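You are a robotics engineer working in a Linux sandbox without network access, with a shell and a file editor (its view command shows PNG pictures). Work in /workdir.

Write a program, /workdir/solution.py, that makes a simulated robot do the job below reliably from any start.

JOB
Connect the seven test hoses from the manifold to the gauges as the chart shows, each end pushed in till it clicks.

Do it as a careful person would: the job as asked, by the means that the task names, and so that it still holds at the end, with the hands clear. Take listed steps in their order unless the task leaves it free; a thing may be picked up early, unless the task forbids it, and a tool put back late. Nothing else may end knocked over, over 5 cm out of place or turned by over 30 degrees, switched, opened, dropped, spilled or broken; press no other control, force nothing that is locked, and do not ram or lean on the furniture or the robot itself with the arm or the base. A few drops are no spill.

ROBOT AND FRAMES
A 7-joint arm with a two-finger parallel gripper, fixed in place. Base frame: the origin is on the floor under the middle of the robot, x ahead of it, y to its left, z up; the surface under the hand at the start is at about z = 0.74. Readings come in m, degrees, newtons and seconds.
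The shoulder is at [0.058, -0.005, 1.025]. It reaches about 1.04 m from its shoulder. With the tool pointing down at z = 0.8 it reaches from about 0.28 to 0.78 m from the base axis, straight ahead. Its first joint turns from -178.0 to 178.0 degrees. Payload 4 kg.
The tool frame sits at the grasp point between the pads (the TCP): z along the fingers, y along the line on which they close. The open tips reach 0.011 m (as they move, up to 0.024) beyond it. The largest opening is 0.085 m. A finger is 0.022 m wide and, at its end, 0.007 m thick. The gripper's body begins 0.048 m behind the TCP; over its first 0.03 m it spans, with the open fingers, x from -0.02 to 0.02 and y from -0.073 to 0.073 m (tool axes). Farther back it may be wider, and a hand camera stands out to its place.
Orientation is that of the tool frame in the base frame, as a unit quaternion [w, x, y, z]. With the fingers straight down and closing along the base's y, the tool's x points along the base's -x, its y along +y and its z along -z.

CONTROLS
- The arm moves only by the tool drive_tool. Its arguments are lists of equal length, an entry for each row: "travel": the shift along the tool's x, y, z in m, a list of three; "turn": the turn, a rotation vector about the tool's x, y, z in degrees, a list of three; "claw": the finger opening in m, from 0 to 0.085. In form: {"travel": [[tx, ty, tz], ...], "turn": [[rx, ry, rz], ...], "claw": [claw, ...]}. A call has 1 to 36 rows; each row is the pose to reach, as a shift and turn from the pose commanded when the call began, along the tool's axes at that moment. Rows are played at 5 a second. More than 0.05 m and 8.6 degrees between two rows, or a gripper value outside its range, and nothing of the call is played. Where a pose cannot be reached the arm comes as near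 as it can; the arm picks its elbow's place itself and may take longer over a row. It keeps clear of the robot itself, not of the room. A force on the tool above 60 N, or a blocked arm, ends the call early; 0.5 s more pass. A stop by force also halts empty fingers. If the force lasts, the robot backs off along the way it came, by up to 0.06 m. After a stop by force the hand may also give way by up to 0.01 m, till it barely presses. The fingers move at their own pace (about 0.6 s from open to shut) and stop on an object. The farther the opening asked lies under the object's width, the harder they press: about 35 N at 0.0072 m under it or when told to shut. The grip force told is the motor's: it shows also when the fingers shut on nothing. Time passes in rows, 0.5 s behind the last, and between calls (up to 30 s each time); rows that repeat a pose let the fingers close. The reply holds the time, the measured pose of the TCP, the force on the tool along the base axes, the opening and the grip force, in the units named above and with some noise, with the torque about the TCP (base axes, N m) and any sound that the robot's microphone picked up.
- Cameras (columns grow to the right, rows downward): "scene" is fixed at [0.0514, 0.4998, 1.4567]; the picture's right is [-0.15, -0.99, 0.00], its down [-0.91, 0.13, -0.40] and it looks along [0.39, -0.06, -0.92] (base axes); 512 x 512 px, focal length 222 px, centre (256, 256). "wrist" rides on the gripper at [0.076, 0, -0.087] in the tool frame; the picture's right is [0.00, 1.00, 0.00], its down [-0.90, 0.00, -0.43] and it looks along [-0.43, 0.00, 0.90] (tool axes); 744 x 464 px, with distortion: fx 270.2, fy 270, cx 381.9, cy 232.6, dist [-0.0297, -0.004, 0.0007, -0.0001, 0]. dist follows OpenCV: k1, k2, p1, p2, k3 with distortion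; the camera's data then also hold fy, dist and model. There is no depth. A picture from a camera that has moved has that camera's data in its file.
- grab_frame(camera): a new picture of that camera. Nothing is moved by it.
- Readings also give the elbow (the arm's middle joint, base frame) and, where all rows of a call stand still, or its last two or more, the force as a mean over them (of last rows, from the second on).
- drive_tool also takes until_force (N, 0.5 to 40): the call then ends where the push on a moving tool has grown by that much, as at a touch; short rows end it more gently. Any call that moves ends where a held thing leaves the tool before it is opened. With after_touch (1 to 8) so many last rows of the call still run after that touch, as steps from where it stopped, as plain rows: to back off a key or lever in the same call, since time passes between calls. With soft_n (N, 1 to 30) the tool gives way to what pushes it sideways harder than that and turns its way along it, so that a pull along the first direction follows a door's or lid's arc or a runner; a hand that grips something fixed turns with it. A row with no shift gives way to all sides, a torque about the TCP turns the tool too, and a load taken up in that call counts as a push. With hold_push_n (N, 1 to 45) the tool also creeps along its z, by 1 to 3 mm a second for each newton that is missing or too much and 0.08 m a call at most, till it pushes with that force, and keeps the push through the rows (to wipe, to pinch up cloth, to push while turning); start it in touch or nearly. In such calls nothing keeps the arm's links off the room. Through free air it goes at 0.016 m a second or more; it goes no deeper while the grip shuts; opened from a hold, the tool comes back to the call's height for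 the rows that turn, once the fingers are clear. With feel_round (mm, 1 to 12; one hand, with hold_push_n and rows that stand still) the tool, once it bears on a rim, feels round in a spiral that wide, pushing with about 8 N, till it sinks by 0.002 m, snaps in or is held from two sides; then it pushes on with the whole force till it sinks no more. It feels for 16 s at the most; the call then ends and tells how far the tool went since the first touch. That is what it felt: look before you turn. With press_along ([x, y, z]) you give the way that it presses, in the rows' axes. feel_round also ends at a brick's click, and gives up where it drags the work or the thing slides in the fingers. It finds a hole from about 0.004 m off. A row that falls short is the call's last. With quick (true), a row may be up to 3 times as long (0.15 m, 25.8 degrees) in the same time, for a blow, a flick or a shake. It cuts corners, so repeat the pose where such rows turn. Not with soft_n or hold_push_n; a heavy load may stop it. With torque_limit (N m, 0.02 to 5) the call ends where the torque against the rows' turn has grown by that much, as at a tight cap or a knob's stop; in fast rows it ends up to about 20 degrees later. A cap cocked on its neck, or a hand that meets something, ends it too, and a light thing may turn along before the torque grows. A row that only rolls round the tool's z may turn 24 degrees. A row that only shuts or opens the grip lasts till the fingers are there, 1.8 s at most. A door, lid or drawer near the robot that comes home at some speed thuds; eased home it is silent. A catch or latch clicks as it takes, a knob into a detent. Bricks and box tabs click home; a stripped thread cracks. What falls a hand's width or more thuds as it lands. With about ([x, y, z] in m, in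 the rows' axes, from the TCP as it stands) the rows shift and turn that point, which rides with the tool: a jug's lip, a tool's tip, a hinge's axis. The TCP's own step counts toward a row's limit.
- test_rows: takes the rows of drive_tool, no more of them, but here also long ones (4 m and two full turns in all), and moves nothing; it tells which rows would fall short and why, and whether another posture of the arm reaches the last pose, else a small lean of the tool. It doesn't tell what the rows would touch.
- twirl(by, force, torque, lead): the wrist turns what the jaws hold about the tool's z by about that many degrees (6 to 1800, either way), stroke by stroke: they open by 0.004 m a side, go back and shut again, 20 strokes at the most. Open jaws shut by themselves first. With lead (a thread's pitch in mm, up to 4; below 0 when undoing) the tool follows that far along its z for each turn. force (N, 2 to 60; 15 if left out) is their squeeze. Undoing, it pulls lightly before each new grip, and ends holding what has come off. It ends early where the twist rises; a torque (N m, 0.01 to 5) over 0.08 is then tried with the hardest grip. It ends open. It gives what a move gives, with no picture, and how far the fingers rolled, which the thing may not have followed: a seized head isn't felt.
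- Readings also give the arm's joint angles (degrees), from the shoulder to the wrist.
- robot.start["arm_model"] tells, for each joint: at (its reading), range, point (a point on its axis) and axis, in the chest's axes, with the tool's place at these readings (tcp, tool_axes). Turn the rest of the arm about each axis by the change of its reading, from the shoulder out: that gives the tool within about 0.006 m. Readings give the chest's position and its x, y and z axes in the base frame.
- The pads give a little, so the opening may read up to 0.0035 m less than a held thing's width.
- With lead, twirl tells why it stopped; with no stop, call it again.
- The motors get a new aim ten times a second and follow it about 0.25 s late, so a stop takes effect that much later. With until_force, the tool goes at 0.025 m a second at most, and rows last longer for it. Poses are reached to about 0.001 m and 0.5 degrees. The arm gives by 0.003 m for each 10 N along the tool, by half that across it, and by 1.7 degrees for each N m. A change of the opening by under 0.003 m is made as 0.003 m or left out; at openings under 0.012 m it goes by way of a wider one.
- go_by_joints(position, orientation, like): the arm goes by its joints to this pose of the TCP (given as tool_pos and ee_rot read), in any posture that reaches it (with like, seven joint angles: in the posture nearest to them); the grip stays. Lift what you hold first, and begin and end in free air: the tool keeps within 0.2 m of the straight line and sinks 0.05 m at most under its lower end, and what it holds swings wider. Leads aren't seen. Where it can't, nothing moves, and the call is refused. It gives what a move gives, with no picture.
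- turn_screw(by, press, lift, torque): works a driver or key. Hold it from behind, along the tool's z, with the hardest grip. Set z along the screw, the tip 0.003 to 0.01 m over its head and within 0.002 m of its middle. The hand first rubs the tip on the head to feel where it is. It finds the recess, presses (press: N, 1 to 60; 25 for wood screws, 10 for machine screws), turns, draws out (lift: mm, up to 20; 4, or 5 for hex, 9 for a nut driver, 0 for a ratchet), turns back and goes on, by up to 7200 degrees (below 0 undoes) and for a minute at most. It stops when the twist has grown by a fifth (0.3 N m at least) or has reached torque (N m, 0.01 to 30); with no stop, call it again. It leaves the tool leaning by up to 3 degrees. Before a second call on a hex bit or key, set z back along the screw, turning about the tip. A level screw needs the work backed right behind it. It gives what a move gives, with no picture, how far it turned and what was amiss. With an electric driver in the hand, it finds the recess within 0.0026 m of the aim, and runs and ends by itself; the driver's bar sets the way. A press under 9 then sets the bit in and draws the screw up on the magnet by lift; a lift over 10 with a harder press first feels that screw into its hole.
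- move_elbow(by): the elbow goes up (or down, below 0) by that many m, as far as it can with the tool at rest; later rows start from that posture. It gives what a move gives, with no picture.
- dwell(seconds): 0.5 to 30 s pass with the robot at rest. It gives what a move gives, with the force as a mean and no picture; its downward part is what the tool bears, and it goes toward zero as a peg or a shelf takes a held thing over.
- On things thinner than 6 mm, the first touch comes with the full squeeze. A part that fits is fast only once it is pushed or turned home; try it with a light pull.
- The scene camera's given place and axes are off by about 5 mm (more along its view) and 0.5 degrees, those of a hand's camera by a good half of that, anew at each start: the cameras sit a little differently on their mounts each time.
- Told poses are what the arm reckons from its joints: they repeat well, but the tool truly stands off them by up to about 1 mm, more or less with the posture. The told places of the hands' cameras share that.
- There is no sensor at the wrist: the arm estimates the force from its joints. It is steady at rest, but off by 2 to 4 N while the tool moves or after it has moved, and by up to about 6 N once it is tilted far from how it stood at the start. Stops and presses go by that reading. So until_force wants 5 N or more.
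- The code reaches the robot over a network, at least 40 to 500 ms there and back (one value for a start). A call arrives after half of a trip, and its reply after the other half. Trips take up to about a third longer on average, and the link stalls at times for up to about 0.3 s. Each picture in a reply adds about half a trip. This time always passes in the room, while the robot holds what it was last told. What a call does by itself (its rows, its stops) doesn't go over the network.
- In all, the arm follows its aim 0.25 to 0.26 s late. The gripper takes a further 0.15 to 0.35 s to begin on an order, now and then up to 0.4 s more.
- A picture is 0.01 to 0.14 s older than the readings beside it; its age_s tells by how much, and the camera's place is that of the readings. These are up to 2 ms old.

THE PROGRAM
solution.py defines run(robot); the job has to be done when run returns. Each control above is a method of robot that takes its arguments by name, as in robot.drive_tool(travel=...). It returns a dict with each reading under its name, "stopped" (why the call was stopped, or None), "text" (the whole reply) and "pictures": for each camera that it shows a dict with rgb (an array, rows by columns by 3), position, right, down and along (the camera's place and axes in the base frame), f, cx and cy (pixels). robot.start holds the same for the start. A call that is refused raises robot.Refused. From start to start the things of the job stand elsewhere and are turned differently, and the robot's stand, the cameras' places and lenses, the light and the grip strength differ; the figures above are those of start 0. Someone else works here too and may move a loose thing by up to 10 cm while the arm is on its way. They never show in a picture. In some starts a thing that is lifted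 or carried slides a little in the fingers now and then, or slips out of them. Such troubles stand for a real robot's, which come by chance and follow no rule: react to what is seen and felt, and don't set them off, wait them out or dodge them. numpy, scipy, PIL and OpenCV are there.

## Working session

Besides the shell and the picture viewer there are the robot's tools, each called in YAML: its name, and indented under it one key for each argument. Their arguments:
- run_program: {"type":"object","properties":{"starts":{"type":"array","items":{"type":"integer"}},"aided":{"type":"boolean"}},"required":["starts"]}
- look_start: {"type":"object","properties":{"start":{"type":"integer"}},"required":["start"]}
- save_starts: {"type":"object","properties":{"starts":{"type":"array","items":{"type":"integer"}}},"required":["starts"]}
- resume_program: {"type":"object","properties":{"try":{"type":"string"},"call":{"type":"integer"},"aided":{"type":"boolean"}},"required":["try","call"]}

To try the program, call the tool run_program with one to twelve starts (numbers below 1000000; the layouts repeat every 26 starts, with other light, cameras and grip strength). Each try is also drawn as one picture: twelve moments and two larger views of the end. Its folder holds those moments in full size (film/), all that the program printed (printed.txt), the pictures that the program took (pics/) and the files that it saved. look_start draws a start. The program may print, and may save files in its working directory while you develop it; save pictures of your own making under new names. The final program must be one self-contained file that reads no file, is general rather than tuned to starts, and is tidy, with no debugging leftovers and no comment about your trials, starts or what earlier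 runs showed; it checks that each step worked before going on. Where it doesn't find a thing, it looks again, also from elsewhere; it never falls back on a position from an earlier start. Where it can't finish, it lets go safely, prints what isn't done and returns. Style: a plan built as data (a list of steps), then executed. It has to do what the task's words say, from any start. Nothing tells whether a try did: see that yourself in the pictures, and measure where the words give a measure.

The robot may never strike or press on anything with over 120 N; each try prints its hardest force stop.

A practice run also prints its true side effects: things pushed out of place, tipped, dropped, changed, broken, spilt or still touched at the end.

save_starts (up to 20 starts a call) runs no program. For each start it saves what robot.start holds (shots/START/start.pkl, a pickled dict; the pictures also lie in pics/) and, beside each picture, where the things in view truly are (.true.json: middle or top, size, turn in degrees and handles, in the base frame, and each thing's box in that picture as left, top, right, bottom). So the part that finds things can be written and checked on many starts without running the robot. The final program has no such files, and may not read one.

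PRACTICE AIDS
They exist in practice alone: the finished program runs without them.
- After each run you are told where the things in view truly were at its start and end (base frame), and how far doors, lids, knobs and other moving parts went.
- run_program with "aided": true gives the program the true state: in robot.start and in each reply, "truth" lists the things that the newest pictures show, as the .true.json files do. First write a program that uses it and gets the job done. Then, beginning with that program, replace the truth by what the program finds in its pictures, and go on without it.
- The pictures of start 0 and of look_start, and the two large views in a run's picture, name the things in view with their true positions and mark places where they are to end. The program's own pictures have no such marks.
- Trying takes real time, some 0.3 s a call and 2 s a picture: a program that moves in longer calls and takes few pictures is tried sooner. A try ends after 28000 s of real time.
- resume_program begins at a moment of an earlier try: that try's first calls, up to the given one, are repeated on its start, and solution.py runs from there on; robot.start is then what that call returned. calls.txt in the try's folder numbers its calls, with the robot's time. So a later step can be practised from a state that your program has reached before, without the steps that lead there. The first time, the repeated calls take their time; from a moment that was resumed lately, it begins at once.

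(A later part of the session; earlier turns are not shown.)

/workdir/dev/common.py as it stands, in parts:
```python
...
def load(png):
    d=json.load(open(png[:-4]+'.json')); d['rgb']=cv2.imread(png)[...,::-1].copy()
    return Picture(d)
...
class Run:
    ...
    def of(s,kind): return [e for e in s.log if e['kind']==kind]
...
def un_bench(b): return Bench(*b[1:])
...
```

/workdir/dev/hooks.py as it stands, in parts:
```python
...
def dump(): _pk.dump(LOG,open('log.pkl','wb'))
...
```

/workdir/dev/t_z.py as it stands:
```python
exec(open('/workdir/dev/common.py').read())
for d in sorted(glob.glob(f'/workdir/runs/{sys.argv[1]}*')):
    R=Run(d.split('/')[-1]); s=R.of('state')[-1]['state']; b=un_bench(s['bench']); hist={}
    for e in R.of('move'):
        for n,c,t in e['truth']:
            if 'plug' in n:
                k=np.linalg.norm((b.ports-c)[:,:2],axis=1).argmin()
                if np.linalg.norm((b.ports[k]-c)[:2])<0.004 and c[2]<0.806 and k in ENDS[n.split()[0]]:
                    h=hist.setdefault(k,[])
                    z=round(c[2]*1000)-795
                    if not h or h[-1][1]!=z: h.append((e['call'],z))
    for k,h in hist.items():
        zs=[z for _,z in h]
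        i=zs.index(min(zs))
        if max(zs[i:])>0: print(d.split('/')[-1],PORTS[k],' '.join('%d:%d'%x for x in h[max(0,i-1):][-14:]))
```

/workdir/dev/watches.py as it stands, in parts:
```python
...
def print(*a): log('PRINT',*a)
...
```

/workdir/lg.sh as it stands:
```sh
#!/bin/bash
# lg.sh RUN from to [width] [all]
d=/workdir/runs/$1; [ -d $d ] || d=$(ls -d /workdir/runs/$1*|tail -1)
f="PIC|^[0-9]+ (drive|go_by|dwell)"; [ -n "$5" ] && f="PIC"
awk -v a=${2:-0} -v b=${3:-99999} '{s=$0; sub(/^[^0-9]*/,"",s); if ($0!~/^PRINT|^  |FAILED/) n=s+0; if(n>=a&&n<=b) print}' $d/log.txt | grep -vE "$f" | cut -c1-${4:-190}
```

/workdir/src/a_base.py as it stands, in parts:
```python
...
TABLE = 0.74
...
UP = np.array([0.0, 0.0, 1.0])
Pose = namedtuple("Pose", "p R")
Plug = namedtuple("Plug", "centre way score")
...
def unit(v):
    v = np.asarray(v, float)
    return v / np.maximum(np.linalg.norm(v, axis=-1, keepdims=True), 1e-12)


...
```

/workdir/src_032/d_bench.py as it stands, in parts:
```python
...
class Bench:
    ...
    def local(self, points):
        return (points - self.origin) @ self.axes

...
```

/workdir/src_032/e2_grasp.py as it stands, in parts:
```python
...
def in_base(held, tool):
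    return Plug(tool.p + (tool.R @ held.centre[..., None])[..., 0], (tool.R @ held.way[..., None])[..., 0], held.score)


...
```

```bash
cd /workdir && ./lg.sh 033_start9 93 142 200 all; ls runs/033_start9 runs/033_start9/film runs/033_start9/pics | head -80
```

```text
93 drive 235.9 6 q [63, 52, -14, 88, 44, 80, 24] (25.7 3.7 90.7) F [-1.13, -0.15, 2.11] o 0.017 39.9   
< 94 fit_held 0.3s [-5.9 -0.3 22. ] pitch 45.8 yaw 0.5 0.74 from [-6.   0.8 21.6] pitch 44.9 yaw -0.3 0.76 T(44.5 0.6 80.0) tilt 2 tool[-6.2  0.3 21.1] M(44.7 -0.1 79.1)
< 94 port_shift 0.0s 0.0 0.4 n2
95 drive 237.2 2 q [64, 53, -14, 88, 44, 80, 25] (26.1 3.3 84.9) F [-1.5, -0.7, 3.2] o 0.017 39.8   
96 drive 238.4 3 q [64, 53, -14, 88, 44, 80, 25] (26.1 3.3 85.1) F [-1.4, -0.7, 3.2] o 0.017 39.8   
97 drive 241.3 11 q [64, 54, -14, 88, 45, 80, 24] (25.6 3.0 74.5) F [-2.2, 0.3, 7.5] o 0.017 39.5   
< 97 enter 0.3s depth 3.5 [-5.9  0.1 22. ] pitch 45.8 yaw 0.5 0.74 T(44.5 -0.8 64.0) tilt 1 tool[-5.8 -0.4 21.1]
98 drive 242.4 3 q [64, 54, -14, 88, 45, 79, 24] (25.7 3.0 74.9) F [-1.31, 0.48, 3.55] o 0.017 39.6   
99 drive 243.8 4 q [64, 54, -14, 88, 45, 80, 24] (25.7 3.0 73.8) F [-1.21, -1.27, 8.76] o 0.017 40.4   
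100 drive 245.0 3 q [64, 55, -14, 87, 45, 80, 24] (25.4 3.3 71.4) F [-1.54, -1.68, 10.87] o 0.017 39.9   
101 drive 246.2 3 q [64, 55, -14, 87, 45, 80, 24] (25.3 3.4 71.0) F [-1.98, -1.83, 12.75] o 0.017 39.6   
102 drive 246.9 1 q [64, 54, -14, 88, 45, 79, 24] (25.6 3.2 71.1) F [-1.1, -0.2, 3.5] o 0.017 40.1   
< 102 push 0.0s False depth 6.9 T(45.2 -0.1 60.0) tilt 2
103 drive 248.3 2 q [64, 54, -14, 88, 45, 79, 24] (25.6 3.2 71.1) F [-1.32, 0.08, 2.72] o 0.0217 0.0   
104 drive 249.6 3 q [59, 48, -16, 92, 43, 76, 26] (38.0 1.0 98.1) F [-1.8, 1.8, 0.6] o 0.0217 0.1   
105 drive 250.9 2 q [59, 48, -16, 92, 43, 76, 26] (37.9 1.1 98.3) F [-1.89, 1.84, 0.57] o 0.0087 39.5   
106 drive 252.1 3 q [59, 48, -16, 92, 43, 76, 26] (37.9 1.1 98.2) F [-1.89, 1.83, 0.66] o 0.0087 39.8   
107 drive 253.5 4 q [59, 48, -16, 92, 44, 75, 26] (37.8 0.8 94.5) F [-2.08, 1.45, 2.63] o 0.0087 39.4   
108 drive 254.8 4 q [59, 49, -16, 92, 44, 75, 26] (38.2 2.1 90.7) F [-2.29, 1.92, 3.23] o 0.0087 39.5   
109 drive 256.2 4 q [59, 49, -15, 92, 44, 75, 26] (37.1 1.9 90.1) F [-2.23, 2.45, 10.58] o 0.0087 39.7   
110 drive 257.6 4 q [60, 49, -15, 92, 44, 75, 25] (36.1 1.9 88.9) F [-3.3, 3.74, 15.01] o 0.0087 40.3   
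111 drive 258.9 4 q [60, 49, -15, 93, 44, 74, 25] (38.8 0.9 83.8) F [-0.96, 3.2, 11.28] o 0.0087 39.8   
112 drive 260.3 4 q [60, 50, -15, 93, 44, 74, 24] (38.2 0.7 78.2) F [-1.72, 2.23, 10.35] o 0.0087 40.0   
113 drive 261.7 4 q [60, 50, -15, 92, 44, 73, 24] (38.5 0.8 74.8) F [-3.74, 1.29, 10.79] o 0.0087 39.6   
114 drive 263.1 4 q [60, 51, -15, 92, 45, 73, 24] (37.3 1.3 71.3) F [-3.83, 1.78, 12.08] o 0.0087 39.9   
115 drive 264.4 4 q [60, 51, -15, 92, 45, 73, 24] (37.3 1.3 70.1) F [-4.72, 2.64, 16.76] o 0.0087 39.5   
116 drive 265.6 3 q [60, 51, -15, 92, 45, 73, 24] (36.9 2.1 67.5) F [-5.7, 2.79, 17.79] o 0.0087 40.2   
117 drive 266.8 3 q [60, 51, -15, 92, 45, 73, 24] (37.5 2.1 67.5) F [-5.29, 3.55, 21.91] o 0.0087 39.6   
118 drive 267.9 3 q [60, 51, -15, 93, 45, 73, 23] (38.3 2.0 67.6) F [-6.54, 5.67, 23.69] o 0.0087 39.8   
119 drive 269.1 3 q [60, 51, -15, 93, 45, 72, 23] (40.2 1.1 67.6) F [-6.33, 6.44, 20.78] o 0.0087 39.8   
120 drive 270.5 4 q [60, 51, -15, 93, 45, 73, 23] (40.5 1.1 67.5) F [-2.19, 1.89, 23.05] o 0.0087 40.3   
121 drive 271.9 4 q [60, 51, -15, 93, 45, 73, 23] (40.4 1.2 67.5) F [0.57, -2.21, 23.77] o 0.0087 39.8   
122 drive 273.3 4 q [60, 51, -14, 92, 45, 73, 23] (39.5 1.1 67.4) F [4.69, -5.72, 21.77] o 0.0087 39.6   
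123 drive 274.6 4 q [60, 51, -15, 92, 45, 74, 23] (36.8 1.1 67.5) F [5.06, -7.33, 23.44] o 0.0087 39.8   
124 drive 275.8 3 q [61, 52, -15, 92, 45, 74, 23] (35.2 1.4 67.3) F [5.12, -6.4, 21.9] o 0.0087 39.7   
125 drive 277.0 3 q [61, 51, -15, 92, 45, 73, 23] (35.3 1.3 67.3) F [3.71, -3.9, 23.65] o 0.0087 40.3   
126 drive 278.2 3 q [61, 51, -15, 92, 45, 73, 23] (35.3 1.2 67.4) F [4.58, -0.54, 21.11] o 0.0087 40.5   
127 drive 279.4 3 q [61, 51, -15, 93, 45, 73, 23] (35.4 1.1 67.4) F [3.2, 2.01, 22.71] o 0.0087 40.0   
128 drive 280.5 3 q [61, 51, -15, 93, 45, 72, 23] (35.3 0.9 67.5) F [3.48, 4.72, 21.85] o 0.0087 40.1   
129 drive 281.7 3 q [60, 51, -15, 93, 45, 72, 23] (35.5 0.1 67.8) F [1.9, 6.97, 21.43] o 0.0087 39.6   
130 drive 282.9 3 q [60, 51, -15, 93, 45, 72, 23] (35.7 -0.1 67.7) F [-0.31, 7.12, 23.41] o 0.0087 39.7   
131 drive 284.0 3 q [60, 51, -15, 93, 45, 72, 23] (36.4 -0.4 67.7) F [-2.68, 8.1, 23.85] o 0.0087 39.8   
132 drive 285.2 3 q [60, 51, -15, 93, 45, 72, 23] (37.0 -1.0 67.4) F [-2.72, 8.01, 22.05] o 0.0087 40.1   
133 drive 286.6 4 q [60, 51, -15, 93, 45, 72, 23] (37.6 -0.7 67.7) F [-6.01, 5.28, 23.02] o 0.0087 39.3   
134 drive 287.8 3 q [60, 51, -15, 93, 45, 73, 24] (38.2 -0.3 67.5) F [-9.97, 2.41, 24.63] o 0.0087 39.7   
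135 drive 288.9 3 q [60, 51, -15, 92, 45, 73, 24] (39.6 0.9 67.5) F [-11.39, -0.11, 23.61] o 0.0087 39.8   
136 drive 290.1 3 q [60, 51, -15, 92, 45, 73, 24] (39.8 1.9 67.5) F [-11.27, -3.12, 23.45] o 0.0087 39.7   
137 drive 291.3 3 q [60, 51, -15, 92, 45, 73, 24] (39.9 2.2 67.5) F [-9.12, -4.46, 21.43] o 0.0087 39.9   
138 drive 292.3 2 q [60, 51, -15, 93, 45, 73, 24] (37.9 1.5 68.0) F [-1.2, 0.0, 2.6] o 0.0087 39.9   
< 138 push 0.1s False depth 36.7 T(69.2 -4.4 54.0) tilt 72
139 drive 293.9 2 q [60, 51, -15, 93, 45, 72, 24] (37.6 1.5 67.4) F [-1.26, 0.23, 3.25] o 0.0217 0.0   
140 drive 295.2 4 q [59, 48, -16, 92, 43, 75, 26] (38.6 1.5 98.0) F [-0.1, 0.0, -0.1] o 0.0217 0.0   
141 drive 296.6 2 q [59, 48, -16, 92, 43, 75, 26] (38.6 1.5 97.8) F [-0.19, -0.01, -0.1] o 0.0152 39.9   
142 drive 297.8 3 q [59, 48, -16, 92, 43, 75, 26] (38.5 1.4 97.7) F [-0.18, -0.02, -0.02] o 0.0152 40.0   
runs/033_start9:
calls.txt
film
film.png
log.pkl
log.txt
pics
printed.txt
solution.py

runs/033_start9/film:
00_0s.png
01_25s.png
02_74s.png
03_139s.png
04_179s.png
05_236s.png
06_291s.png
07_370s.png
08_468s.png
09_654s.png
10_814s.png
11_976s.png

runs/033_start9/pics:
000_scene.json
000_scene.png
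000_wrist.json
000_wrist.png
002_wrist.json
002_wrist.png
003_scene.json
003_scene.png
006_wrist.json
006_wrist.png
008_wrist.json
008_wrist.png
011_wrist.json
011_wrist.png
013_wrist.json
013_wrist.png
016_wrist.json
016_wrist.png
019_wrist.json
019_wrist.png
021_wrist.json
021_wrist.png
023_wrist.json
023_wrist.png
026_wrist.json
026_wrist.png
028_wrist.json
028_wrist.png
031_wrist.json
031_wrist.png
033_wrist.json
033_wrist.png
036_wrist.json
036_wrist.png
038_wrist.json
038_wrist.png
040_wrist.json
040_wrist.png
043_wrist.json
043_wrist.png
045_wrist.json
045_wrist.png
048_wrist.json
048_wrist.png
064_wrist.json
064_wrist.png
095_wrist.json
095_wrist.png
097_wrist.json
097_wrist.png
100_wrist.json
100_wrist.png
115_wrist.json
115_wrist.png
217_wrist.json
```

```bash
cd /workdir && cat > dev/t_tr.py <<'E'
exec(open('/workdir/dev/common.py').read())
R=Run(sys.argv[1]); a,z=int(sys.argv[2]),int(sys.argv[3]); c=sys.argv[4] if len(sys.argv)>4 else ''
L=R.log; b=un_bench(R.of('state')[-1]['state']['bench'])
for m in L:
    if m['kind']=='move' and a<=m['call']<=z:
        print(m['call'],(b.local(m['pose'][0])*1000).round(1),np.round(np.array(m['F'])@b.axes,1),m['o'],[(n[:3],tuple((b.local(np.array(p))*1000).round(0).astype(int).tolist()),t) for n,p,t in m['truth'] if 'plug' in n and c in n])
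E
python3 dev/t_tr.py 033_start9 93 114 white
```

```text
93 [25.7  3.7 90.7] [-0.7 -0.9  2.1] 0.017 [('whi', (135, 129, 55), 3), ('whi', (44, 1, 80), 2)]
95 [26.1  3.3 84.9] [-0.6 -1.6  3.2] 0.017 [('whi', (135, 129, 55), 3), ('whi', (45, 0, 74), 1)]
96 [26.1  3.3 85.1] [-0.5 -1.5  3.2] 0.017 [('whi', (135, 129, 55), 3), ('whi', (45, 0, 74), 1)]
97 [25.6  3.  74.5] [-1.8 -1.3  7.5] 0.017 [('whi', (135, 129, 55), 3), ('whi', (44, -1, 64), 1)]
98 [25.7  3.  74.9] [-1.3 -0.6  3.6] 0.017 [('whi', (135, 129, 55), 3), ('whi', (44, -1, 64), 1)]
99 [25.7  3.  73.8] [ 0.  -1.8  8.8] 0.017 [('whi', (135, 129, 55), 3), ('whi', (44, -1, 63), 2)]
100 [25.4  3.3 71.4] [ 0.1 -2.3 10.9] 0.017 [('whi', (135, 129, 55), 3), ('whi', (44, -1, 61), 2)]
101 [25.3  3.4 71. ] [-0.1 -2.7 12.8] 0.017 [('whi', (135, 129, 55), 3), ('whi', (44, 0, 60), 2)]
102 [25.6  3.2 71.1] [-0.6 -0.9  3.5] 0.017 [('whi', (135, 129, 55), 3), ('whi', (45, 0, 60), 2)]
103 [25.6  3.2 71.1] [-1.  -0.9  2.7] 0.0217 [('whi', (135, 129, 55), 3), ('whi', (44, -1, 61), 3)]
104 [38.   1.  98.1] [-2.5  0.   0.6] 0.0217 [('whi', (135, 129, 55), 3), ('whi', (66, -7, 76), 35)]
105 [37.9  1.1 98.3] [-2.6 -0.   0.6] 0.0087 [('whi', (135, 129, 55), 3), ('whi', (62, -3, 73), 26)]
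106 [37.9  1.1 98.2] [-2.6 -0.   0.7] 0.0087 [('whi', (135, 129, 55), 3), ('whi', (62, -3, 73), 26)]
107 [37.8  0.8 94.5] [-2.5 -0.4  2.6] 0.0087 [('whi', (135, 129, 55), 2), ('whi', (61, -4, 69), 26)]
108 [38.2  2.1 90.7] [-3.  -0.3  3.2] 0.0087 [('whi', (135, 129, 55), 2), ('whi', (62, -3, 66), 26)]
109 [37.1  1.9 90.1] [-3.3  0.2 10.6] 0.0087 [('whi', (135, 129, 55), 2), ('whi', (61, -2, 65), 28)]
110 [36.1  1.9 88.9] [-5.   0.3 15. ] 0.0087 [('whi', (135, 129, 55), 2), ('whi', (61, -2, 65), 30)]
111 [38.8  0.9 83.8] [-2.9  1.6 11.3] 0.0087 [('whi', (135, 129, 55), 2), ('whi', (66, -4, 62), 42)]
112 [38.2  0.7 78.2] [-2.8  0.4 10.4] 0.0087 [('whi', (135, 129, 55), 2), ('whi', (68, -4, 59), 53)]
113 [38.5  0.8 74.8] [-3.6 -1.7 10.8] 0.0087 [('whi', (135, 129, 56), 2), ('whi', (69, -5, 57), 59)]
114 [37.3  1.3 71.3] [-4.  -1.4 12.1] 0.0087 [('whi', (135, 129, 56), 2), ('whi', (68, -4, 55), 65)]
```

View /workdir/runs/033_start9/film/05_236s.png

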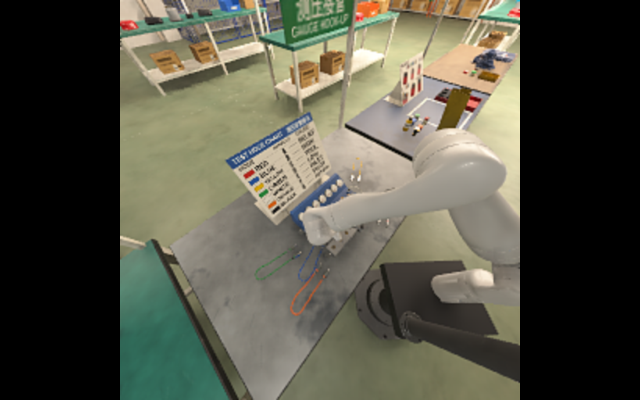

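```bash
cd /workdir && cat src/e1_hose.py; cat dev/v_crop.py dev/v_true.py dev/common.py
```

```text
# ---------------------------------------------------------------- hoses and plugs

LOOSE_CUES = {"hex outline": 0.2, "hex ridges": 0.1, "hex end": 0.1, "hex blots": -0.2, "nose": 0.1, "tip": 0.05,
              "ferrule": 0.1, "hose edges": 0.1, "collar edge": 0.05, "hose": 0.25, "collar": 0.1, "collar ends": 0.15,
              "tinted ferrule": -0.12, "tinted hex": -0.08}
HELD_CUES = {"hex ridges": 0.25, "hex end": 0.15, "hex back": 0.1, "hex blots": -0.25, "nose": 0.25, "tip": 0.1,
             "ferrule": 0.1, "ferrule end": 0.08, "hose edges": 0.05, "collar sides": 0.07}
SEATED_CUES = {"hex end": 0.3, "collar": 0.2, "collar ends": 0.15, "ferrule end": 0.1, "collar sides": 0.1,
               "hex outline": 0.1, "tinted ferrule": -0.08, "hex blots": -0.07, "tinted hex": -0.04}


def across(way, upward=UP):
    """Two unit vectors square to a direction: one sideways, one upward."""
    first = unit(np.cross(upward + [1e-4, 2e-4, 0], way))
    return first, np.cross(way, first)


def hose_match(pictures, colour, points, ways):
    """How well the pictures show a hose of this colour running through points, from 0 to 1."""
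    total, weight = 0.0, 0.0
    for picture in pictures:
        side = 0.005 * unit(np.cross(ways, points - picture.position))
        uv = picture.project(np.stack([points, points + side, points - side]))
        middle, left, right = sample(picture.tint(colour), uv)
        seen = picture.shows(uv[0])
        total = total + seen * np.sqrt(np.clip(middle - 0.8 * np.maximum(left, right), 0, 1) + 0.01)
        weight = weight + seen
    return ((total + 0.15) / (weight + 0.6)) ** 2


def trace_hose(pictures, colour, start, way, ceiling, goal=None, step=0.006, beam=300):
    """Follow a hose in space from one ferrule, perhaps to a known upright one. Gives its points and how well each showed."""
    bends = np.radians([0] + [9] * 6 + [19] * 6 + [31] * 6)[:, None]
    around = np.radians([0] + [*range(0, 360, 60), *range(30, 360, 60), *range(0, 360, 60)])[:, None]
    paths, seen, ways, gain = start[None, None], np.ones((1, 1)), way[None], np.zeros(1)
    for left in np.arange(round(HOSE_LENGTH / step))[::-1] * step:
        first, second = (axis[:, None] for axis in across(ways))
        ways = np.cos(bends) * ways[:, None] + np.sin(bends) * (np.cos(around) * first + np.sin(around) * second)
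        points = paths[:, -1, None] + step * ways
        match = hose_match(pictures, colour, points, ways)
        height = points[..., 2] - TABLE
        astray = 100 * over(0.002, height) + 8 * over(height, ceiling)
        if goal is not None:
            to_goal = goal + min(left, 0.018) * UP - points
            detour = 0.02 * (1 - dot(unit(to_goal), ways)) * (left > 0.03)
            astray += 15 * over(np.linalg.norm(to_goal, axis=-1) + detour, over(left, 0.018) + 0.008)
        gain = (gain[:, None] + 0.7 * np.tanh(match / 0.4) - 0.9 * bends[:, 0] ** 2 - astray).ravel()
        points, ways, match = points.reshape(-1, 3), ways.reshape(-1, 3), match.ravel()
        order = np.argsort(-gain)[:8 * beam]
        cells = np.round(np.c_[points[order] / 0.0025, ways[order] / 0.3]) @ 307.0 ** np.arange(6)
        keep = order[np.sort(np.unique(cells, return_index=True)[1])[:beam]]
        parents = keep // len(bends)
        paths = np.concatenate([paths[parents], points[keep, None]], 1)
        seen, ways, gain = np.c_[seen[parents], match[keep]], ways[keep], gain[keep]
    return paths[0], seen[0]


def plug_cues(picture, colour, centre, way, roll, weights, upward=UP):
    """For plug poses, how well one picture shows their outline and colours, and what its word is worth.

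    At a roll of zero, a flat of the hexagon faces upward.
    """
    sight = centre - picture.position
    side = unit(np.cross(way, sight))
    front = np.cross(way, side)
    axes = np.stack([way, side, front], 1) / 1000
    pixel = np.linalg.norm(sight, axis=1)[:, None, None] / picture.focal[0]
    first, second = across(way, upward)
    twist = (roll + np.arctan2(dot(front, first), dot(front, second)) + np.pi / 6) % (np.pi / 3) - np.pi / 6
    twist = np.degrees(twist)[:, None]

    def surface(along, radius, angle):
        """Points on the plug: mm along it, mm from its axis, degrees from the side that faces the camera."""
        local = np.broadcast_arrays(along, radius * np.sin(np.radians(angle)), radius * np.cos(np.radians(angle)))
        return centre[:, None] + np.stack(local, -1) @ axes

    def contrast(one, other):
        uv = picture.project(np.stack([one, other]))
        one, other = sample(picture.tones(), uv)
        seen = picture.shows(uv).all(0)
        jump = np.linalg.norm(((one - other) * seen[..., None]).sum(1), axis=1) / np.maximum(seen.sum(1), 1)
        return np.where(seen.any(1), jump / (jump + 0.2), 0.4)

    def edge(points, normal):
        return contrast(points + pixel * normal[:, None], points - pixel * normal[:, None])

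    def sides(along, radius, angles=(-90, 90)):
        return np.mean([edge(surface(np.array(along), radius, angle), side) for angle in angles], 0)

    def tint(along, radius, angle):
        uv = picture.project(surface(np.array(along), np.array(radius), np.array(angle)))
        return np.where(picture.shows(uv), np.minimum(sample(picture.tint(colour), uv), 1), 0.4).mean(1)

    def face(along, angles):
        """Points on the hexagon's flats."""
        angles = np.array(angles)
        return surface(along, 7.5 / np.cos(np.radians((angles + 30) % 60 - 30)), twist + angles)

    stub, hexagon = [-27.5, -30, -33], [-6, -1, 5, 10]
    cues = {
        "hex outline": lambda: sides(hexagon, 8.66, (twist - 90, twist + 90)),
        "hex ridges": lambda: (sides([-6, -3, 0], 8.66, (twist - 30, twist + 30))
                               + sides([4, 7, 10], 8.66, (twist - 30, twist + 30))) / 2,
        "hex end": lambda: np.mean([edge(face(12.2, [a - 12, a + 12]), way) for a in (-60, 0, 60)], 0),
        "hex back": lambda: np.mean([edge(face(-8.2, [a - 12, a + 12]), way) for a in (-60, 0, 60)], 0),
        "hex blots": lambda: np.mean([contrast(face(a, [b]), face(a + 5, [-b])) for a in (-6, -1, 5) for b in (-15, 15)], 0),
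        "nose": lambda: sides([17, 19, 21, 23], 3.5),
        "tip": lambda: edge(surface(25, 2.6, np.array([-40, 0, 40])), way),
        "ferrule": lambda: sides([-23, -20, -17], 4.4),
        "ferrule end": lambda: edge(surface(-24.6, 4.4, np.array([-50, -25, 0, 25, 50])), way),
        "hose edges": lambda: sides(stub, 2.3),
        "collar edge": lambda: edge(face(-8.5, [-55, -28, 0, 28, 55]), way),
        "collar sides": lambda: sides([-11.7, -10.3], 6),
        "hose": lambda: tint(stub, 0, 0) - 0.8 * np.maximum(tint(stub, 6, -90), tint(stub, 6, 90)),
        "collar": lambda: tint(-11, 6, [-30, 0, 30]),
        "collar ends": lambda: np.minimum(tint(-11, 6, [-55, -70]), tint(-11, 6, [55, 70])),
        "tinted ferrule": lambda: tint([-22.5, -22.5, -20, -20], 4.4, [-15, 15, -30, 30]),
        "tinted hex": lambda: tint([-5, -5, -5, 3], 7.5, [-40, 0, 40, 0]),
    }
    in_view = picture.shows(picture.project(surface(np.arange(-30, 30, 10), 0, 0))).mean(1)
    score = sum(weight * cues[name]() for name, weight in weights.items())
    return score, in_view ** 2 / np.maximum(pixel[:, 0, 0], 0.0007)


def plug_match(pictures, colour, centre, way, roll, weights=LOOSE_CUES):
    """How well plug poses explain the pictures: about 0.7 for a plug, under 0.45 for anything else."""
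    total, weight = 0.0, 250.0
    for picture in pictures:
        if picture.shows(picture.project(centre)).any():
            score, worth = plug_cues(picture, colour, centre, way, roll, weights)
            total, weight = total + worth * score, weight + worth
    return total / weight + np.zeros(len(centre))


def climb(score, spread, rounds, count):
    """The values that score best, found by sampling around the best so far."""
    random = np.random.default_rng(0)
    mean, cover = np.zeros(len(spread)), np.diag(np.square(spread))
    for _ in range(rounds):
        tries = random.multivariate_normal(mean, cover, count)
        scores = score(tries)
        best = tries[np.argsort(-scores)[:count // 8]]
        cover = 0.75 * (best - mean).T @ (best - mean) / len(best) + 0.15 * cover
        mean = best.mean(0)
    return mean, float(scores.max())


def varied(plug, changes, upward=UP):
    """Centres and directions of a plug shifted along, beside and above itself and turned sideways and upward."""
    axes = np.stack([plug.way, *across(plug.way, upward)])
    return plug.centre + changes[..., :3] @ axes, unit(plug.way + changes[..., 3:5] @ axes[1:])


def fit_plug(pictures, colour, guess, spread=1.0, count=160):
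    """Refine the pose of a loose plug."""
    def score(changes):
        centres, ways = varied(guess, changes)
        lowest = centres[:, 2] + np.minimum(0.013 * ways[:, 2] - 0.006, 0.025 * ways[:, 2] - 0.002)
        return plug_match(pictures, colour, centres, ways, changes[:, 5]) - 30 * np.maximum(TABLE - lowest, 0)

    change, best = climb(score, np.r_[spread * np.array([0.003, 0.0015, 0.0015, 0.14, 0.14]), 0.5], 9, count)
    return Plug(*varied(guess, change), best)


def fit_held(picture, guess, play):
    """Refine the pose (tool frame) of a plug in the fingers. Toward the camera it is given only some play."""
    spread = np.array([0.003, 0.0005, 0.001 * play, 0.07 * play, 0.1 * play, 0.25])
    vary = partial(varied, guess._replace(centre=guess.centre * [1, 0, 1]), upward=np.array([1.0, 0, 0]))

    def score(changes):
        centres, ways, _ = in_base(Plug(*vary(changes), 0), picture.tool)
        match = plug_cues(picture, None, centres, ways, changes[:, 5], HELD_CUES, picture.tool.R[:, 0])[0]
        return match - 0.004 * np.square(changes / spread).sum(1)

    change, best = climb(score, spread, 14, 1200)
    return Plug(*vary(change), best)


def plug_rises(pictures, plugs):
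    """How far upright plugs, given with their colours, stand over their places, and how well they show there.

    What all plugs in a picture have in common is put down to the camera.
    """
    step, count = 0.00025, 53
    beside, rise, roll = combinations([-0.001, 0, 0.001], (np.arange(count) - 16) * step, [0, 0.35, 0.7])
    total, weight = np.zeros((len(plugs), count - 12)), np.full((len(plugs), 1), 100.0)
    for picture in pictures:
        curves, worths = [], []
        for colour, plug in plugs:
            side = unit(np.cross(UP, plug.centre - picture.position))
            centres = plug.centre + rise[:, None] * UP + beside[:, None] * side
            score, worth = plug_cues(picture, colour, centres, np.tile(plug.way, (len(rise), 1)), roll, SEATED_CUES, side)
            curves.append(worth.min() * score.reshape(count, -1).max(1))
            worths.append([worth.min()])
        bias = np.sum(curves, 0)[10:23].argmax()
        total, weight = total + np.array(curves)[:, bias:bias + count - 12], weight + worths
    return (total.argmax(1) - 10) * step, (total / weight).max(1)


def best_plugs(pictures, colour, centres, ways, count):
    """The best few distinct plugs among many guesses, each refined."""
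    score = plug_match(pictures, colour, centres, ways, 0.0)
    plugs = []
    while len(plugs) < count and score.max() > 0:
        k = score.argmax()
        plugs.append(fit_plug(pictures, colour, Plug(centres[k], ways[k], 0)))
        score[(np.linalg.norm(centres - centres[k], axis=1) < 0.012) & (ways @ ways[k] > 0.7)] = 0
    return sorted(plugs, key=lambda plug: -plug.score)


def follow_hose(pictures, colour, plug, ceiling):
    """The hose that leaves a known plug, with the plug at its other end."""
    points, seen = trace_hose(pictures, colour, plug.centre - 0.025 * plug.way, -plug.way, ceiling)
    random = np.random.default_rng(0)
    ends = random.integers(len(points) - 9, len(points), 900)
    ways = unit(unit(points[ends] - points[ends - 2]) + random.normal(0, 0.2, (900, 3)))
    centres = points[ends] + ways * random.uniform(0.022, 0.04, (900, 1)) + random.normal(0, 0.001, (900, 3))
    return Hose(points, seen, [plug] + best_plugs(pictures, colour, centres, ways, 2)[:1])


def rating(hose):
    """How sure a found hose is: about 3 for a true one."""
    return 2 * hose.seen.mean() + sum(plug.score for plug in hose.plugs) if hose else 0.0


def tinted(pictures, colour, points):
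    """Those of the points that two or more pictures show, mostly in this colour."""
    tint, seen = np.zeros((2, len(points)))
    for picture in pictures:
        uv = picture.project(points)
        tint, seen = tint + sample(picture.tint(colour) * picture.clear, uv), seen + picture.shows(uv)
    return points[(tint > 0.35 * (0.5 + seen)) & (seen > 1)]


def find_plugs(pictures, colour, bench):
    """The likeliest plugs of this colour that lie or lean anywhere on the bench. Lettering passes for black and white."""
    grid = lattice(bench.world([0, 0.11, 0]), bench.ex, bench.ey, 0.6, 0.33, 0.0025).reshape(-1, 3)
    grid[:, 2] = bench.surface(grid)
    grid = grid[(grid[:, 2] == TABLE) | (colour in HUES)]
    grid = np.vstack([tinted(pictures, colour, grid + height * UP) for height in np.arange(0.005, 0.045, 0.007)])
    ways = heading(np.radians(np.arange(0, 360, 15.0)))
    points, ways = np.repeat(grid, len(ways), 0), np.tile(ways, (len(grid), 1))
    slope = over(points[:, 2] - bench.surface(points), 0.005)[:, None] / 0.05
    ways = np.sqrt(1 - slope ** 2) * ways - slope * UP
    for back in (0, 0.007, 0.014):
        if len(points):
            keep = hose_match(pictures, colour, points - back * ways, ways) > 0.25
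            points, ways = points[keep], ways[keep]
    plugs = best_plugs(pictures, colour, points + 0.028 * ways + 0.001 * UP, ways, 5) if len(points) else []
    return [plug for plug in plugs if plug.score > 0.42]


def find_hose(pictures, colour, bench, ceiling=0.012):
    """A loose hose of this colour anywhere on the bench, or None."""
    hoses = [follow_hose(pictures, colour, plug, ceiling) for plug in find_plugs(pictures, colour, bench)[:3]]
    return max(hoses, key=rating, default=None)


exec(open('/workdir/dev/common.py').read())
ims=[]; RR={}
for a in sys.argv[1:]:
    n,c=a.split(':'); R=RR.setdefault(n,None) or Run(n); RR[n]=R; p=R.pic(int(c)); im=u8(p)[130:390,250:510][::-1,::-1].copy(); cv2.putText(im,a[9:],(3,15),0,0.5,(255,0,255),2); ims.append(im)
save('m',grid(ims,6))
exec(open('/workdir/dev/common.py').read())
ims=[]
for a in sys.argv[1:]:
    n,c=a.split(':'); R=Run(n); e=[e for e in R.of('locate') if e['call']==int(c)][0]; col=e['args'][0]
    s=[x for x in R.of('state') if x['call']==int(c)][-1]['state']; b=un_bench(s['bench']); A=[p for p,o in s['seated'].items() if o==col]
    T=[np.array(t['centre']) for p in e['result'] for t in (R.meta[p[1]]['truth'] or []) if t['name']==f'{col} hose plug']
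    T=[t for t in T if not A or np.linalg.norm(t-b.ports[A[0]])>0.03][-1]; P=[R.pic(i) for i in e['result']]
    for p in P[:6]:
        u,v=p.project(T).round().astype(int); im=np.pad(u8(p),((200,200),(200,200),(0,0))); u=np.clip(u,-100,840); v=np.clip(v,-100,560)
        im=cv2.resize(im[v+200-60:v+200+60,u+200-60:u+200+60],None,fx=2,fy=2,interpolation=cv2.INTER_CUBIC); cv2.putText(im,str(p.index),(3,15),0,0.5,(255,0,255),2); ims.append(im)
    ims+=[ims[0]*0]*(-len(ims)%6)
    random=np.random.default_rng(0); ways=unit(random.normal(0,1,(2000,3))*[1,1,0.5]); pl=best_plugs(P,col,T+0*ways,ways,1)[0]
    print(a,'fit at truth %.2f err %.1f'%(pl.score,1000*np.linalg.norm(pl.centre-T)),(pl.way@b.axes).round(2),[round(float(fit_plug([p],col,pl,0.1).score),2) for p in P],[(round(q.score,2),int(1000*np.linalg.norm(q.centre-T))) for q in find_plugs(P,col,b)])
save('m',grid(ims,6))
import glob, json, pickle, sys, time, os
for _f in sorted(glob.glob('/workdir/src/*.py')):
    exec(compile(open(_f).read(), _f, 'exec'))
def load(png):
    d=json.load(open(png[:-4]+'.json')); d['rgb']=cv2.imread(png)[...,::-1].copy()
    return Picture(d)
def pics(run,cam='wrist'): return [load(f) for f in sorted(glob.glob(f'/workdir/runs/{run}/pics/*_{cam}.png'))]
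def save(name,img): cv2.imwrite(f'/workdir/v/{name}.png',np.clip(img,0,255).astype(np.uint8)[...,::-1] if img.ndim==3 else np.clip(img,0,255).astype(np.uint8))
def grid(ims,n):
    h=max(i.shape[0] for i in ims); w=max(i.shape[1] for i in ims)
    ims=[np.pad(i,((0,h-i.shape[0]),(0,w-i.shape[1]),(0,0))) for i in ims]
    ims+= [np.zeros_like(ims[0])]*(-len(ims)%n)
    return np.vstack([np.hstack(ims[i:i+n]) for i in range(0,len(ims),n)])
S14=(0,2,6,12,14,15,17,18,20,23,24,25)
def cal14(s):
    o,yaw,m=pickle.load(open('/workdir/cal14.pkl','rb'))[s]
    P=pics(f'014_start{s}')[1:]
    for p in P: p.remount(m)
    return Bench(o[0],o[1],yaw),m,P
def truth(s):
    T=[]
    for c in ('scene','wrist'):
        for t in json.load(open(f'/workdir/shots/{s%26}/pics/000_{c}.true.json'))['things']:
            if not any(t['name']==u['name'] and t['centre']==u['centre'] for u in T): T.append(t)
    return T
EYE=Pose(np.array([0.076,0,-0.087]),np.array([[0,-0.9026,-0.4305],[1,0,0],[0,-0.4305,0.9026]]))
def tool_of(p,eye=EYE):
    R=p.told.R@eye.R.T
    return Pose(p.told.p-R@eye.p,R)
def prep14(s):
    b,m,P=cal14(s)
    g=lattice(b.world([0,0.05,0.003]),b.ex,b.ey,0.42,0.1,0.004)
    im=sample(P[0].rgb,P[0].project(g)); grey=np.median(im[abs(b.local(g)[...,0])>0.2],0)
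    for k,p in enumerate(P):
        p.rgb*=grey.mean()/grey
        p.tool=tool_of(p); p.hide_fingers(0.085 if k<8 else (0.03,0.017,0,0)[k-8])
    return b,m,P
def draw_plug(img,p,pl,col=(255,0,255),z=1):
    side=unit(np.cross(pl.way,pl.centre-p.position))
    prof=[(-25,4.4),(-13,4.4),(-13,6),(-9,6),(-8.2,8.4),(12.2,8.4),(13,3.5),(25,3.5)]
    pts=np.array([pl.centre+(s*pl.way+r*side)/1000 for s,r in prof+[(s,-r) for s,r in prof[::-1]]])
    cv2.polylines(img,[((p.project(pts)+0.5)*z*16-8).astype(np.int32)],True,col,1,cv2.LINE_AA,4)
np.set_printoptions(suppress=True,linewidth=170,precision=4)
def tri(obs):
    A=np.zeros((3,3));b=np.zeros(3)
    for c,uv in obs:
        d=c.rays(np.array(uv,float))[0]; M=np.eye(3)-np.outer(d,d); A+=M; b+=M@c.position
    return np.linalg.solve(A,b)
COL=dict(red=(255,0,0),orange=(255,140,0),yellow=(255,255,0),green=(0,255,0),blue=(0,120,255),white=(255,0,255),black=(0,255,255))
class Run:
    def __init__(s,name):
        s.dir=sorted(glob.glob(f'/workdir/runs/{name}*'))[-1] if not os.path.isdir(f'/workdir/runs/{name}') else f'/workdir/runs/{name}'
        s.log=pickle.load(open(s.dir+'/log.pkl','rb')); s.meta={e['index']:e for e in s.log if e['kind']=='pic'}
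        s.files=sorted(glob.glob(s.dir+'/pics/*.png'),key=lambda f:int(os.path.basename(f).split('_')[0])); s.cache={}
        s.files=[f for f in s.files if not os.path.basename(f).startswith('000')]
        s.file=dict(zip(sorted(s.meta),s.files[-len(s.meta):] if len(s.files)>=len(s.meta) else s.files))
    def pic(s,i):
        if isinstance(i,(tuple,list)): i=i[1]
        if i not in s.cache:
            e=s.meta[i]; p=load(s.file[i]); p.index=i
            if e['camera']=='wrist':
                p.tool=Pose(*e['tool']); p.rgb*=e['balance']; p.remount(e['mount']); p.hide_fingers(e['opening'])
            if len(s.cache)>25: s.cache.clear()
            s.cache[i]=p
        return s.cache[i]
    def of(s,kind): return [e for e in s.log if e['kind']==kind]
def un_hose(h): return Hose(h[0],h[1],[Plug(*p) for p in h[2]])
def un_bench(b): return Bench(*b[1:])
def draw_hose(img,p,h,c,z=1):
    cv2.polylines(img,[((p.project(h.points)+0.5)*z*16-8).astype(np.int32)],False,COL[c],1,cv2.LINE_AA,4)
    for pl in h.plugs: draw_plug(img,p,pl,COL[c],z)
def u8(p): return np.ascontiguousarray(np.clip(p.rgb,0,255).astype(np.uint8))
```

```bash
cd /workdir && export OMP_NUM_THREADS=1 OPENBLAS_NUM_THREADS=1; python3 dev/v_true.py 033_start9:202 033_start9:231 033_start9:260 033_start9:289
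```

```text
033_start9:202 fit at truth 0.60 err 1.1 [-0.06  0.95  0.31] [0.37, 0.65, 0.62, 0.62, 0.58, 0.65] [(0.45, 8), (0.42, 13)]
033_start9:231 fit at truth 0.56 err 0.3 [ 0.13 -0.97  0.18] [0.51, 0.66, 0.6, 0.62, 0.48, 0.56] [(0.54, 318), (0.5, 208), (0.49, 293), (0.48, 213), (0.43, 261)]
033_start9:260 fit at truth 0.62 err 2.3 [-0.62 -0.71  0.33] [0.66, 0.64, 0.63, 0.6, 0.62, 0.58] [(0.52, 204), (0.51, 303), (0.49, 270), (0.48, 234), (0.46, 255)]
033_start9:289 fit at truth 0.57 err 0.8 [-0.56 -0.81  0.18] [0.66, 0.64, 0.43, 0.57, 0.56, 0.58] [(0.58, 224), (0.53, 199), (0.52, 181), (0.52, 235), (0.48, 264)]
```

View /workdir/v/m.png

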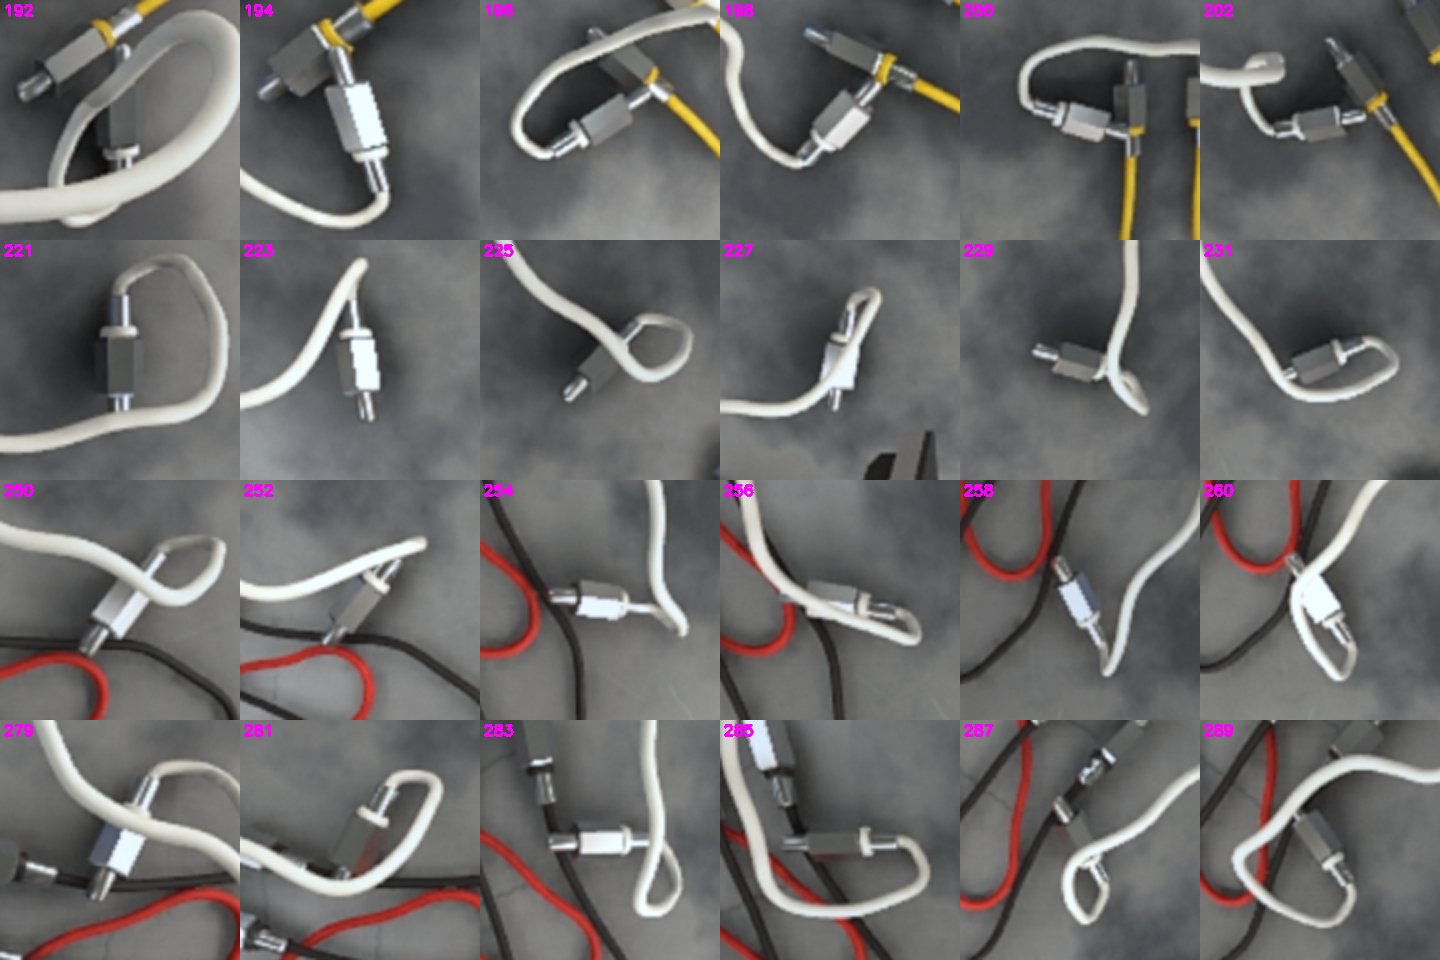

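```bash
cd /workdir && export OMP_NUM_THREADS=1 OPENBLAS_NUM_THREADS=1; cat > dev/t_l2.py <<'E'
exec(open('/workdir/dev/common.py').read())
for pre in sys.argv[1:]:
  for d in sorted(glob.glob(f'/workdir/runs/{pre}*')):
    R=Run(d.split('/')[-1]); L=R.log; b=un_bench(R.of('state')[-1]['state']['bench'])
    for i,e in enumerate(L):
        if e['kind']=='first_port':
            s=[x for x in L[:i] if x['kind']=='state'][-1]['state']; port,lean,land=e['result']; c=s['colour']
            fh=[x for x in L[i+1:] if x['kind']=='fit_held'][0]['call']
            out=[]
            for m in L:
                if m['kind']=='move' and max(e['call'],fh-8)<m['call']<=fh:
                    T=[(b.local(np.array(p)),t) for n,p,t in m['truth'] if n==c+' hose plug' and np.linalg.norm(p-m['pose'][0])>0.04]
                    if T: out.append('(%.0f %.0f %.0f|%s)'%(*T[0][0]*1000,T[0][1]))
            print(d[-7:],c[:3],'land (%.0f %.0f)'%tuple(land[:2]*1000),' '.join(out))
E
python3 dev/t_l2.py 033
```

```text
_start1 whi land (259 -19) 
start10 whi land (253 56) (252 -2 69|2) (234 45 60|3) (227 48 25|4) (205 51 19|47) (168 43 11|80) (140 39 7|90) (140 39 9|84)
start13 bla land (-67 -74) 
start15 whi land (260 0) (231 -14 63|1) (238 40 52|3) (240 37 25|4) (222 43 19|46) (210 41 10|80) (208 41 7|90) (209 43 7|90)
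start16 whi land (257 -37) (223 -10 58|3) (244 -8 53|6) (222 13 25|4) (210 16 20|43) (199 17 10|78) (197 18 7|90) (198 19 7|90)
start19 whi land (-157 -73) (71 -81 69|3) (-122 -95 63|3) (-120 -81 25|5) (-107 -88 24|26) (-91 -84 11|74) (-88 -92 8|90) (-90 -89 9|84)
start23 whi land (-157 -74) (6 -37 63|8) (-117 -65 63|3) (-90 -38 25|1) (-104 -53 20|43) (-88 -41 13|66) (-45 -41 7|90) (-47 -41 8|87)
_start3 whi land (253 -56) (188 -22 59|2) (214 -13 48|3) (219 -3 25|4) (207 2 20|42) (199 2 17|54) (199 2 17|53) (202 7 11|76)
_start4 yel land (157 -73) (241 -68 58|9) (159 -48 46|5) (157 -39 25|3) (148 -39 25|18) (142 -59 12|69) (141 -61 12|70) (126 -98 11|71)
_start6 whi land (-157 -74) (82 -91 70|3) (-116 -92 64|3) (-98 -106 25|9) (-125 -112 25|1) (-100 -114 11|73) (-97 -117 8|90) (-99 -116 10|84)
_start7 whi land (253 -56) (258 -32 57|4) (210 -10 46|3) (219 -8 25|9) (203 -1 20|45) (201 -3 16|57) (200 -4 17|55) (200 0 11|77)
_start9 whi land (330 39) (331 -92 63|3) (325 14 53|6) (312 38 25|10) (288 71 18|51) (273 74 10|80) (274 77 8|90) (277 81 7|90)
```

```bash
cd /workdir && export OMP_NUM_THREADS=1 OPENBLAS_NUM_THREADS=1; cat > dev/t_hang.py <<'E'
exec(open('/workdir/dev/common.py').read())
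rows=[]
for pre in sys.argv[1:]:
  for d in sorted(glob.glob(f'/workdir/runs/{pre}*')):
    R=Run(d.split('/')[-1]); L=R.log; b=un_bench(R.of('state')[-1]['state']['bench'])
    for i,e in enumerate(L):
        if e['kind']=='first_port':
            s=[x for x in L[:i] if x['kind']=='state'][-1]['state']; port,lean,land=e['result']; c=s['colour']; held=Plug(*s['held'])
            fh=[x for x in L[i+1:] if x['kind'] in('fit_held','recover')][0]['call']
            for m in L:
                if m['kind']=='move' and e['call']<m['call']<=fh:
                    T=[(np.array(p),t) for n,p,t in m['truth'] if n==c+' hose plug' and np.linalg.norm(p-m['pose'][0])>0.04]
                    if T and T[0][0][2]>TABLE+0.033 and T[0][1]<12:
                        P=Pose(*m['pose']); h=in_base(held,P)
                        under=unit(P.R[:,2]-h.way*(P.R[:,2]@h.way)); f=unit((under-h.way)*[1,1,0]); g=np.cross(UP,f)
                        off=T[0][0]-h.centre; y=P.R[:,1]*s['curl']
                        rows.append((d[-7:],m['call'],c,s['curl'],h.way,under,y,off))
pickle.dump(rows,open('/tmp/hang.pkl','wb'))
for r in rows[:60]:
    _,_,c,curl,way,under,y,off=r; f=unit((under-way)*[1,1,0]); g=np.cross(UP,f)*np.sign(np.cross(UP,f)@y)
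    print(r[0],r[1],c[:3],'%4.1f'%curl,'way f%.2f g%.2f z%.2f  y.z %.2f'%(way@f,way@g,way[2],y[2]),' off f%.0f g%.0f z%.0f'%(off@f*1000,off@g*1000,off[2]*1000))
E
python3 dev/t_hang.py 033
```

```text
start10 45 whi  1.0 way f-0.30 g-0.31 z-0.90  y.z -0.38  off f57 g41 z-260
start10 46 whi  1.0 way f-0.04 g-0.27 z-0.96  y.z -0.27  off f40 g37 z-256
start15 45 whi -1.0 way f-0.14 g0.23 z-0.96  y.z 0.25  off f67 g-27 z-263
start15 46 whi -1.0 way f-0.03 g0.07 z-1.00  y.z 0.08  off f54 g-8 z-261
start16 45 whi -1.0 way f-0.24 g0.23 z-0.94  y.z 0.28  off f60 g-37 z-268
start16 46 whi -1.0 way f0.02 g0.08 z-1.00  y.z 0.08  off f57 g8 z-260
start19 45 whi  1.0 way f-0.63 g-0.50 z-0.60  y.z -0.66  off f57 g58 z-279
start19 46 whi  1.0 way f-0.17 g-0.31 z-0.94  y.z -0.33  off f40 g48 z-258
start19 47 whi  1.0 way f0.14 g0.06 z-0.99  y.z 0.05  off f14 g44 z-251
start23 45 whi  1.0 way f-0.72 g-0.40 z-0.57  y.z -0.56  off f67 g48 z-288
start23 46 whi  1.0 way f-0.56 g-0.49 z-0.66  y.z -0.68  off f38 g42 z-280
start23 47 whi  1.0 way f-0.29 g-0.40 z-0.87  y.z -0.47  off f35 g23 z-267
start23 48 whi  1.0 way f0.22 g-0.28 z-0.93  y.z -0.19  off f28 g50 z-253
_start3 45 whi -1.0 way f-0.23 g0.29 z-0.93  y.z 0.34  off f71 g-20 z-268
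_start3 46 whi -1.0 way f-0.08 g0.26 z-0.96  y.z 0.27  off f60 g-16 z-267
_start4 65 yel -1.0 way f-0.71 g0.13 z-0.69  y.z 0.18  off f79 g-32 z-290
_start4 66 yel -1.0 way f-0.33 g0.23 z-0.92  y.z 0.28  off f61 g36 z-270
_start4 67 yel -1.0 way f-0.14 g0.04 z-0.99  y.z 0.05  off f58 g13 z-268
_start6 45 whi  1.0 way f-0.82 g-0.55 z-0.16  y.z -0.72  off f66 g52 z-306
_start6 46 whi  1.0 way f-0.66 g-0.59 z-0.47  y.z -0.83  off f68 g46 z-290
_start6 47 whi  1.0 way f-0.13 g-0.43 z-0.90  y.z -0.44  off f36 g55 z-259
_start6 48 whi  1.0 way f0.15 g-0.16 z-0.98  y.z -0.13  off f16 g51 z-252
_start7 45 whi -1.0 way f-0.20 g0.27 z-0.94  y.z 0.31  off f60 g-12 z-269
_start7 46 whi -1.0 way f-0.08 g0.26 z-0.96  y.z 0.27  off f59 g-18 z-269
_start9 45 whi  1.0 way f-0.40 g-0.31 z-0.86  y.z -0.40  off f85 g27 z-267
_start9 46 whi  1.0 way f-0.15 g-0.11 z-0.98  y.z -0.13  off f55 g12 z-261
```

```bash
cd /workdir && export OMP_NUM_THREADS=1 OPENBLAS_NUM_THREADS=1; cat > /tmp/f.py <<'E'
exec(open('/workdir/dev/common.py').read())
rows=pickle.load(open('/tmp/hang.pkl','rb'))
way,under,y,off=(np.array([r[k] for r in rows]) for k in (4,5,6,7)); H=np.array([1,1,0])
def model(p):
    d=unit((p[0]*under-way+p[1]*y)*H); return (p[2]+p[3]*np.linalg.norm(way[:,:2],axis=1))[:,None]*d-(p[4]+p[5]*way[:,2:])*UP
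old=unit((unit((under-way)*H)+0.7*y)*H)*(0.062+0.03*np.minimum(np.linalg.norm(way[:,:2],axis=1,keepdims=True),0.7))
print('old',np.sort(np.linalg.norm((old-off)[:,:2],axis=1)*1000).round())
r=optimize.least_squares(lambda p:(model(p)-off).ravel(),[.35,.15,.055,.035,.32,.06],loss='soft_l1',f_scale=0.01); print(r.x, np.sort(np.linalg.norm((model(r.x)-off)[:,:2],axis=1)*1000).round(),((model(r.x)-off)[:,2]*1000).round())
E
python3 /tmp/f.py; cat dev/sub.py; python3 dev/t_z.py 033 | head -30
```

```text
old [ 8.  8. 10. 14. 20. 21. 22. 25. 26. 29. 30. 31. 35. 38. 40. 41. 41. 45. 46. 56. 59. 62. 66. 71. 79. 81.]
[0.1926 0.1205 0.0492 0.0352 0.3176 0.0576] [ 1.  4.  5.  6.  6.  6.  7.  8.  8.  9. 11. 12. 12. 14. 17. 17. 18. 19. 22. 25. 25. 26. 29. 31. 33. 45.] [ -5.  -6.   1.   1.   5.  -0.  -4.  -6. -10.   3.   1.   0. -11.   4.   5.  12.   5.   8.  -2.  -1.  -7. -10.   6.   7.  -0.  -0.]
def sub(f,a,b,n=1):
    f=f if '/' in f else [g for g in __import__('glob').glob('/workdir/src/*.py') if g.split('/')[-1].startswith(f)][0]
    s=open(f).read(); assert s.count(a)>=1,(f,a); open(f,'w').write(s.replace(a,b) if n==0 else s.replace(a,b,n))
033_start10 E 66:4 72:0 92:1 95:2 144:1 145:0
033_start23 E 70:4 71:0 87:1 94:2 144:1 145:0
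033_start9 INLET 68:4 71:0 113:1 208:0 237:1 294:0 295:1 410:0
```

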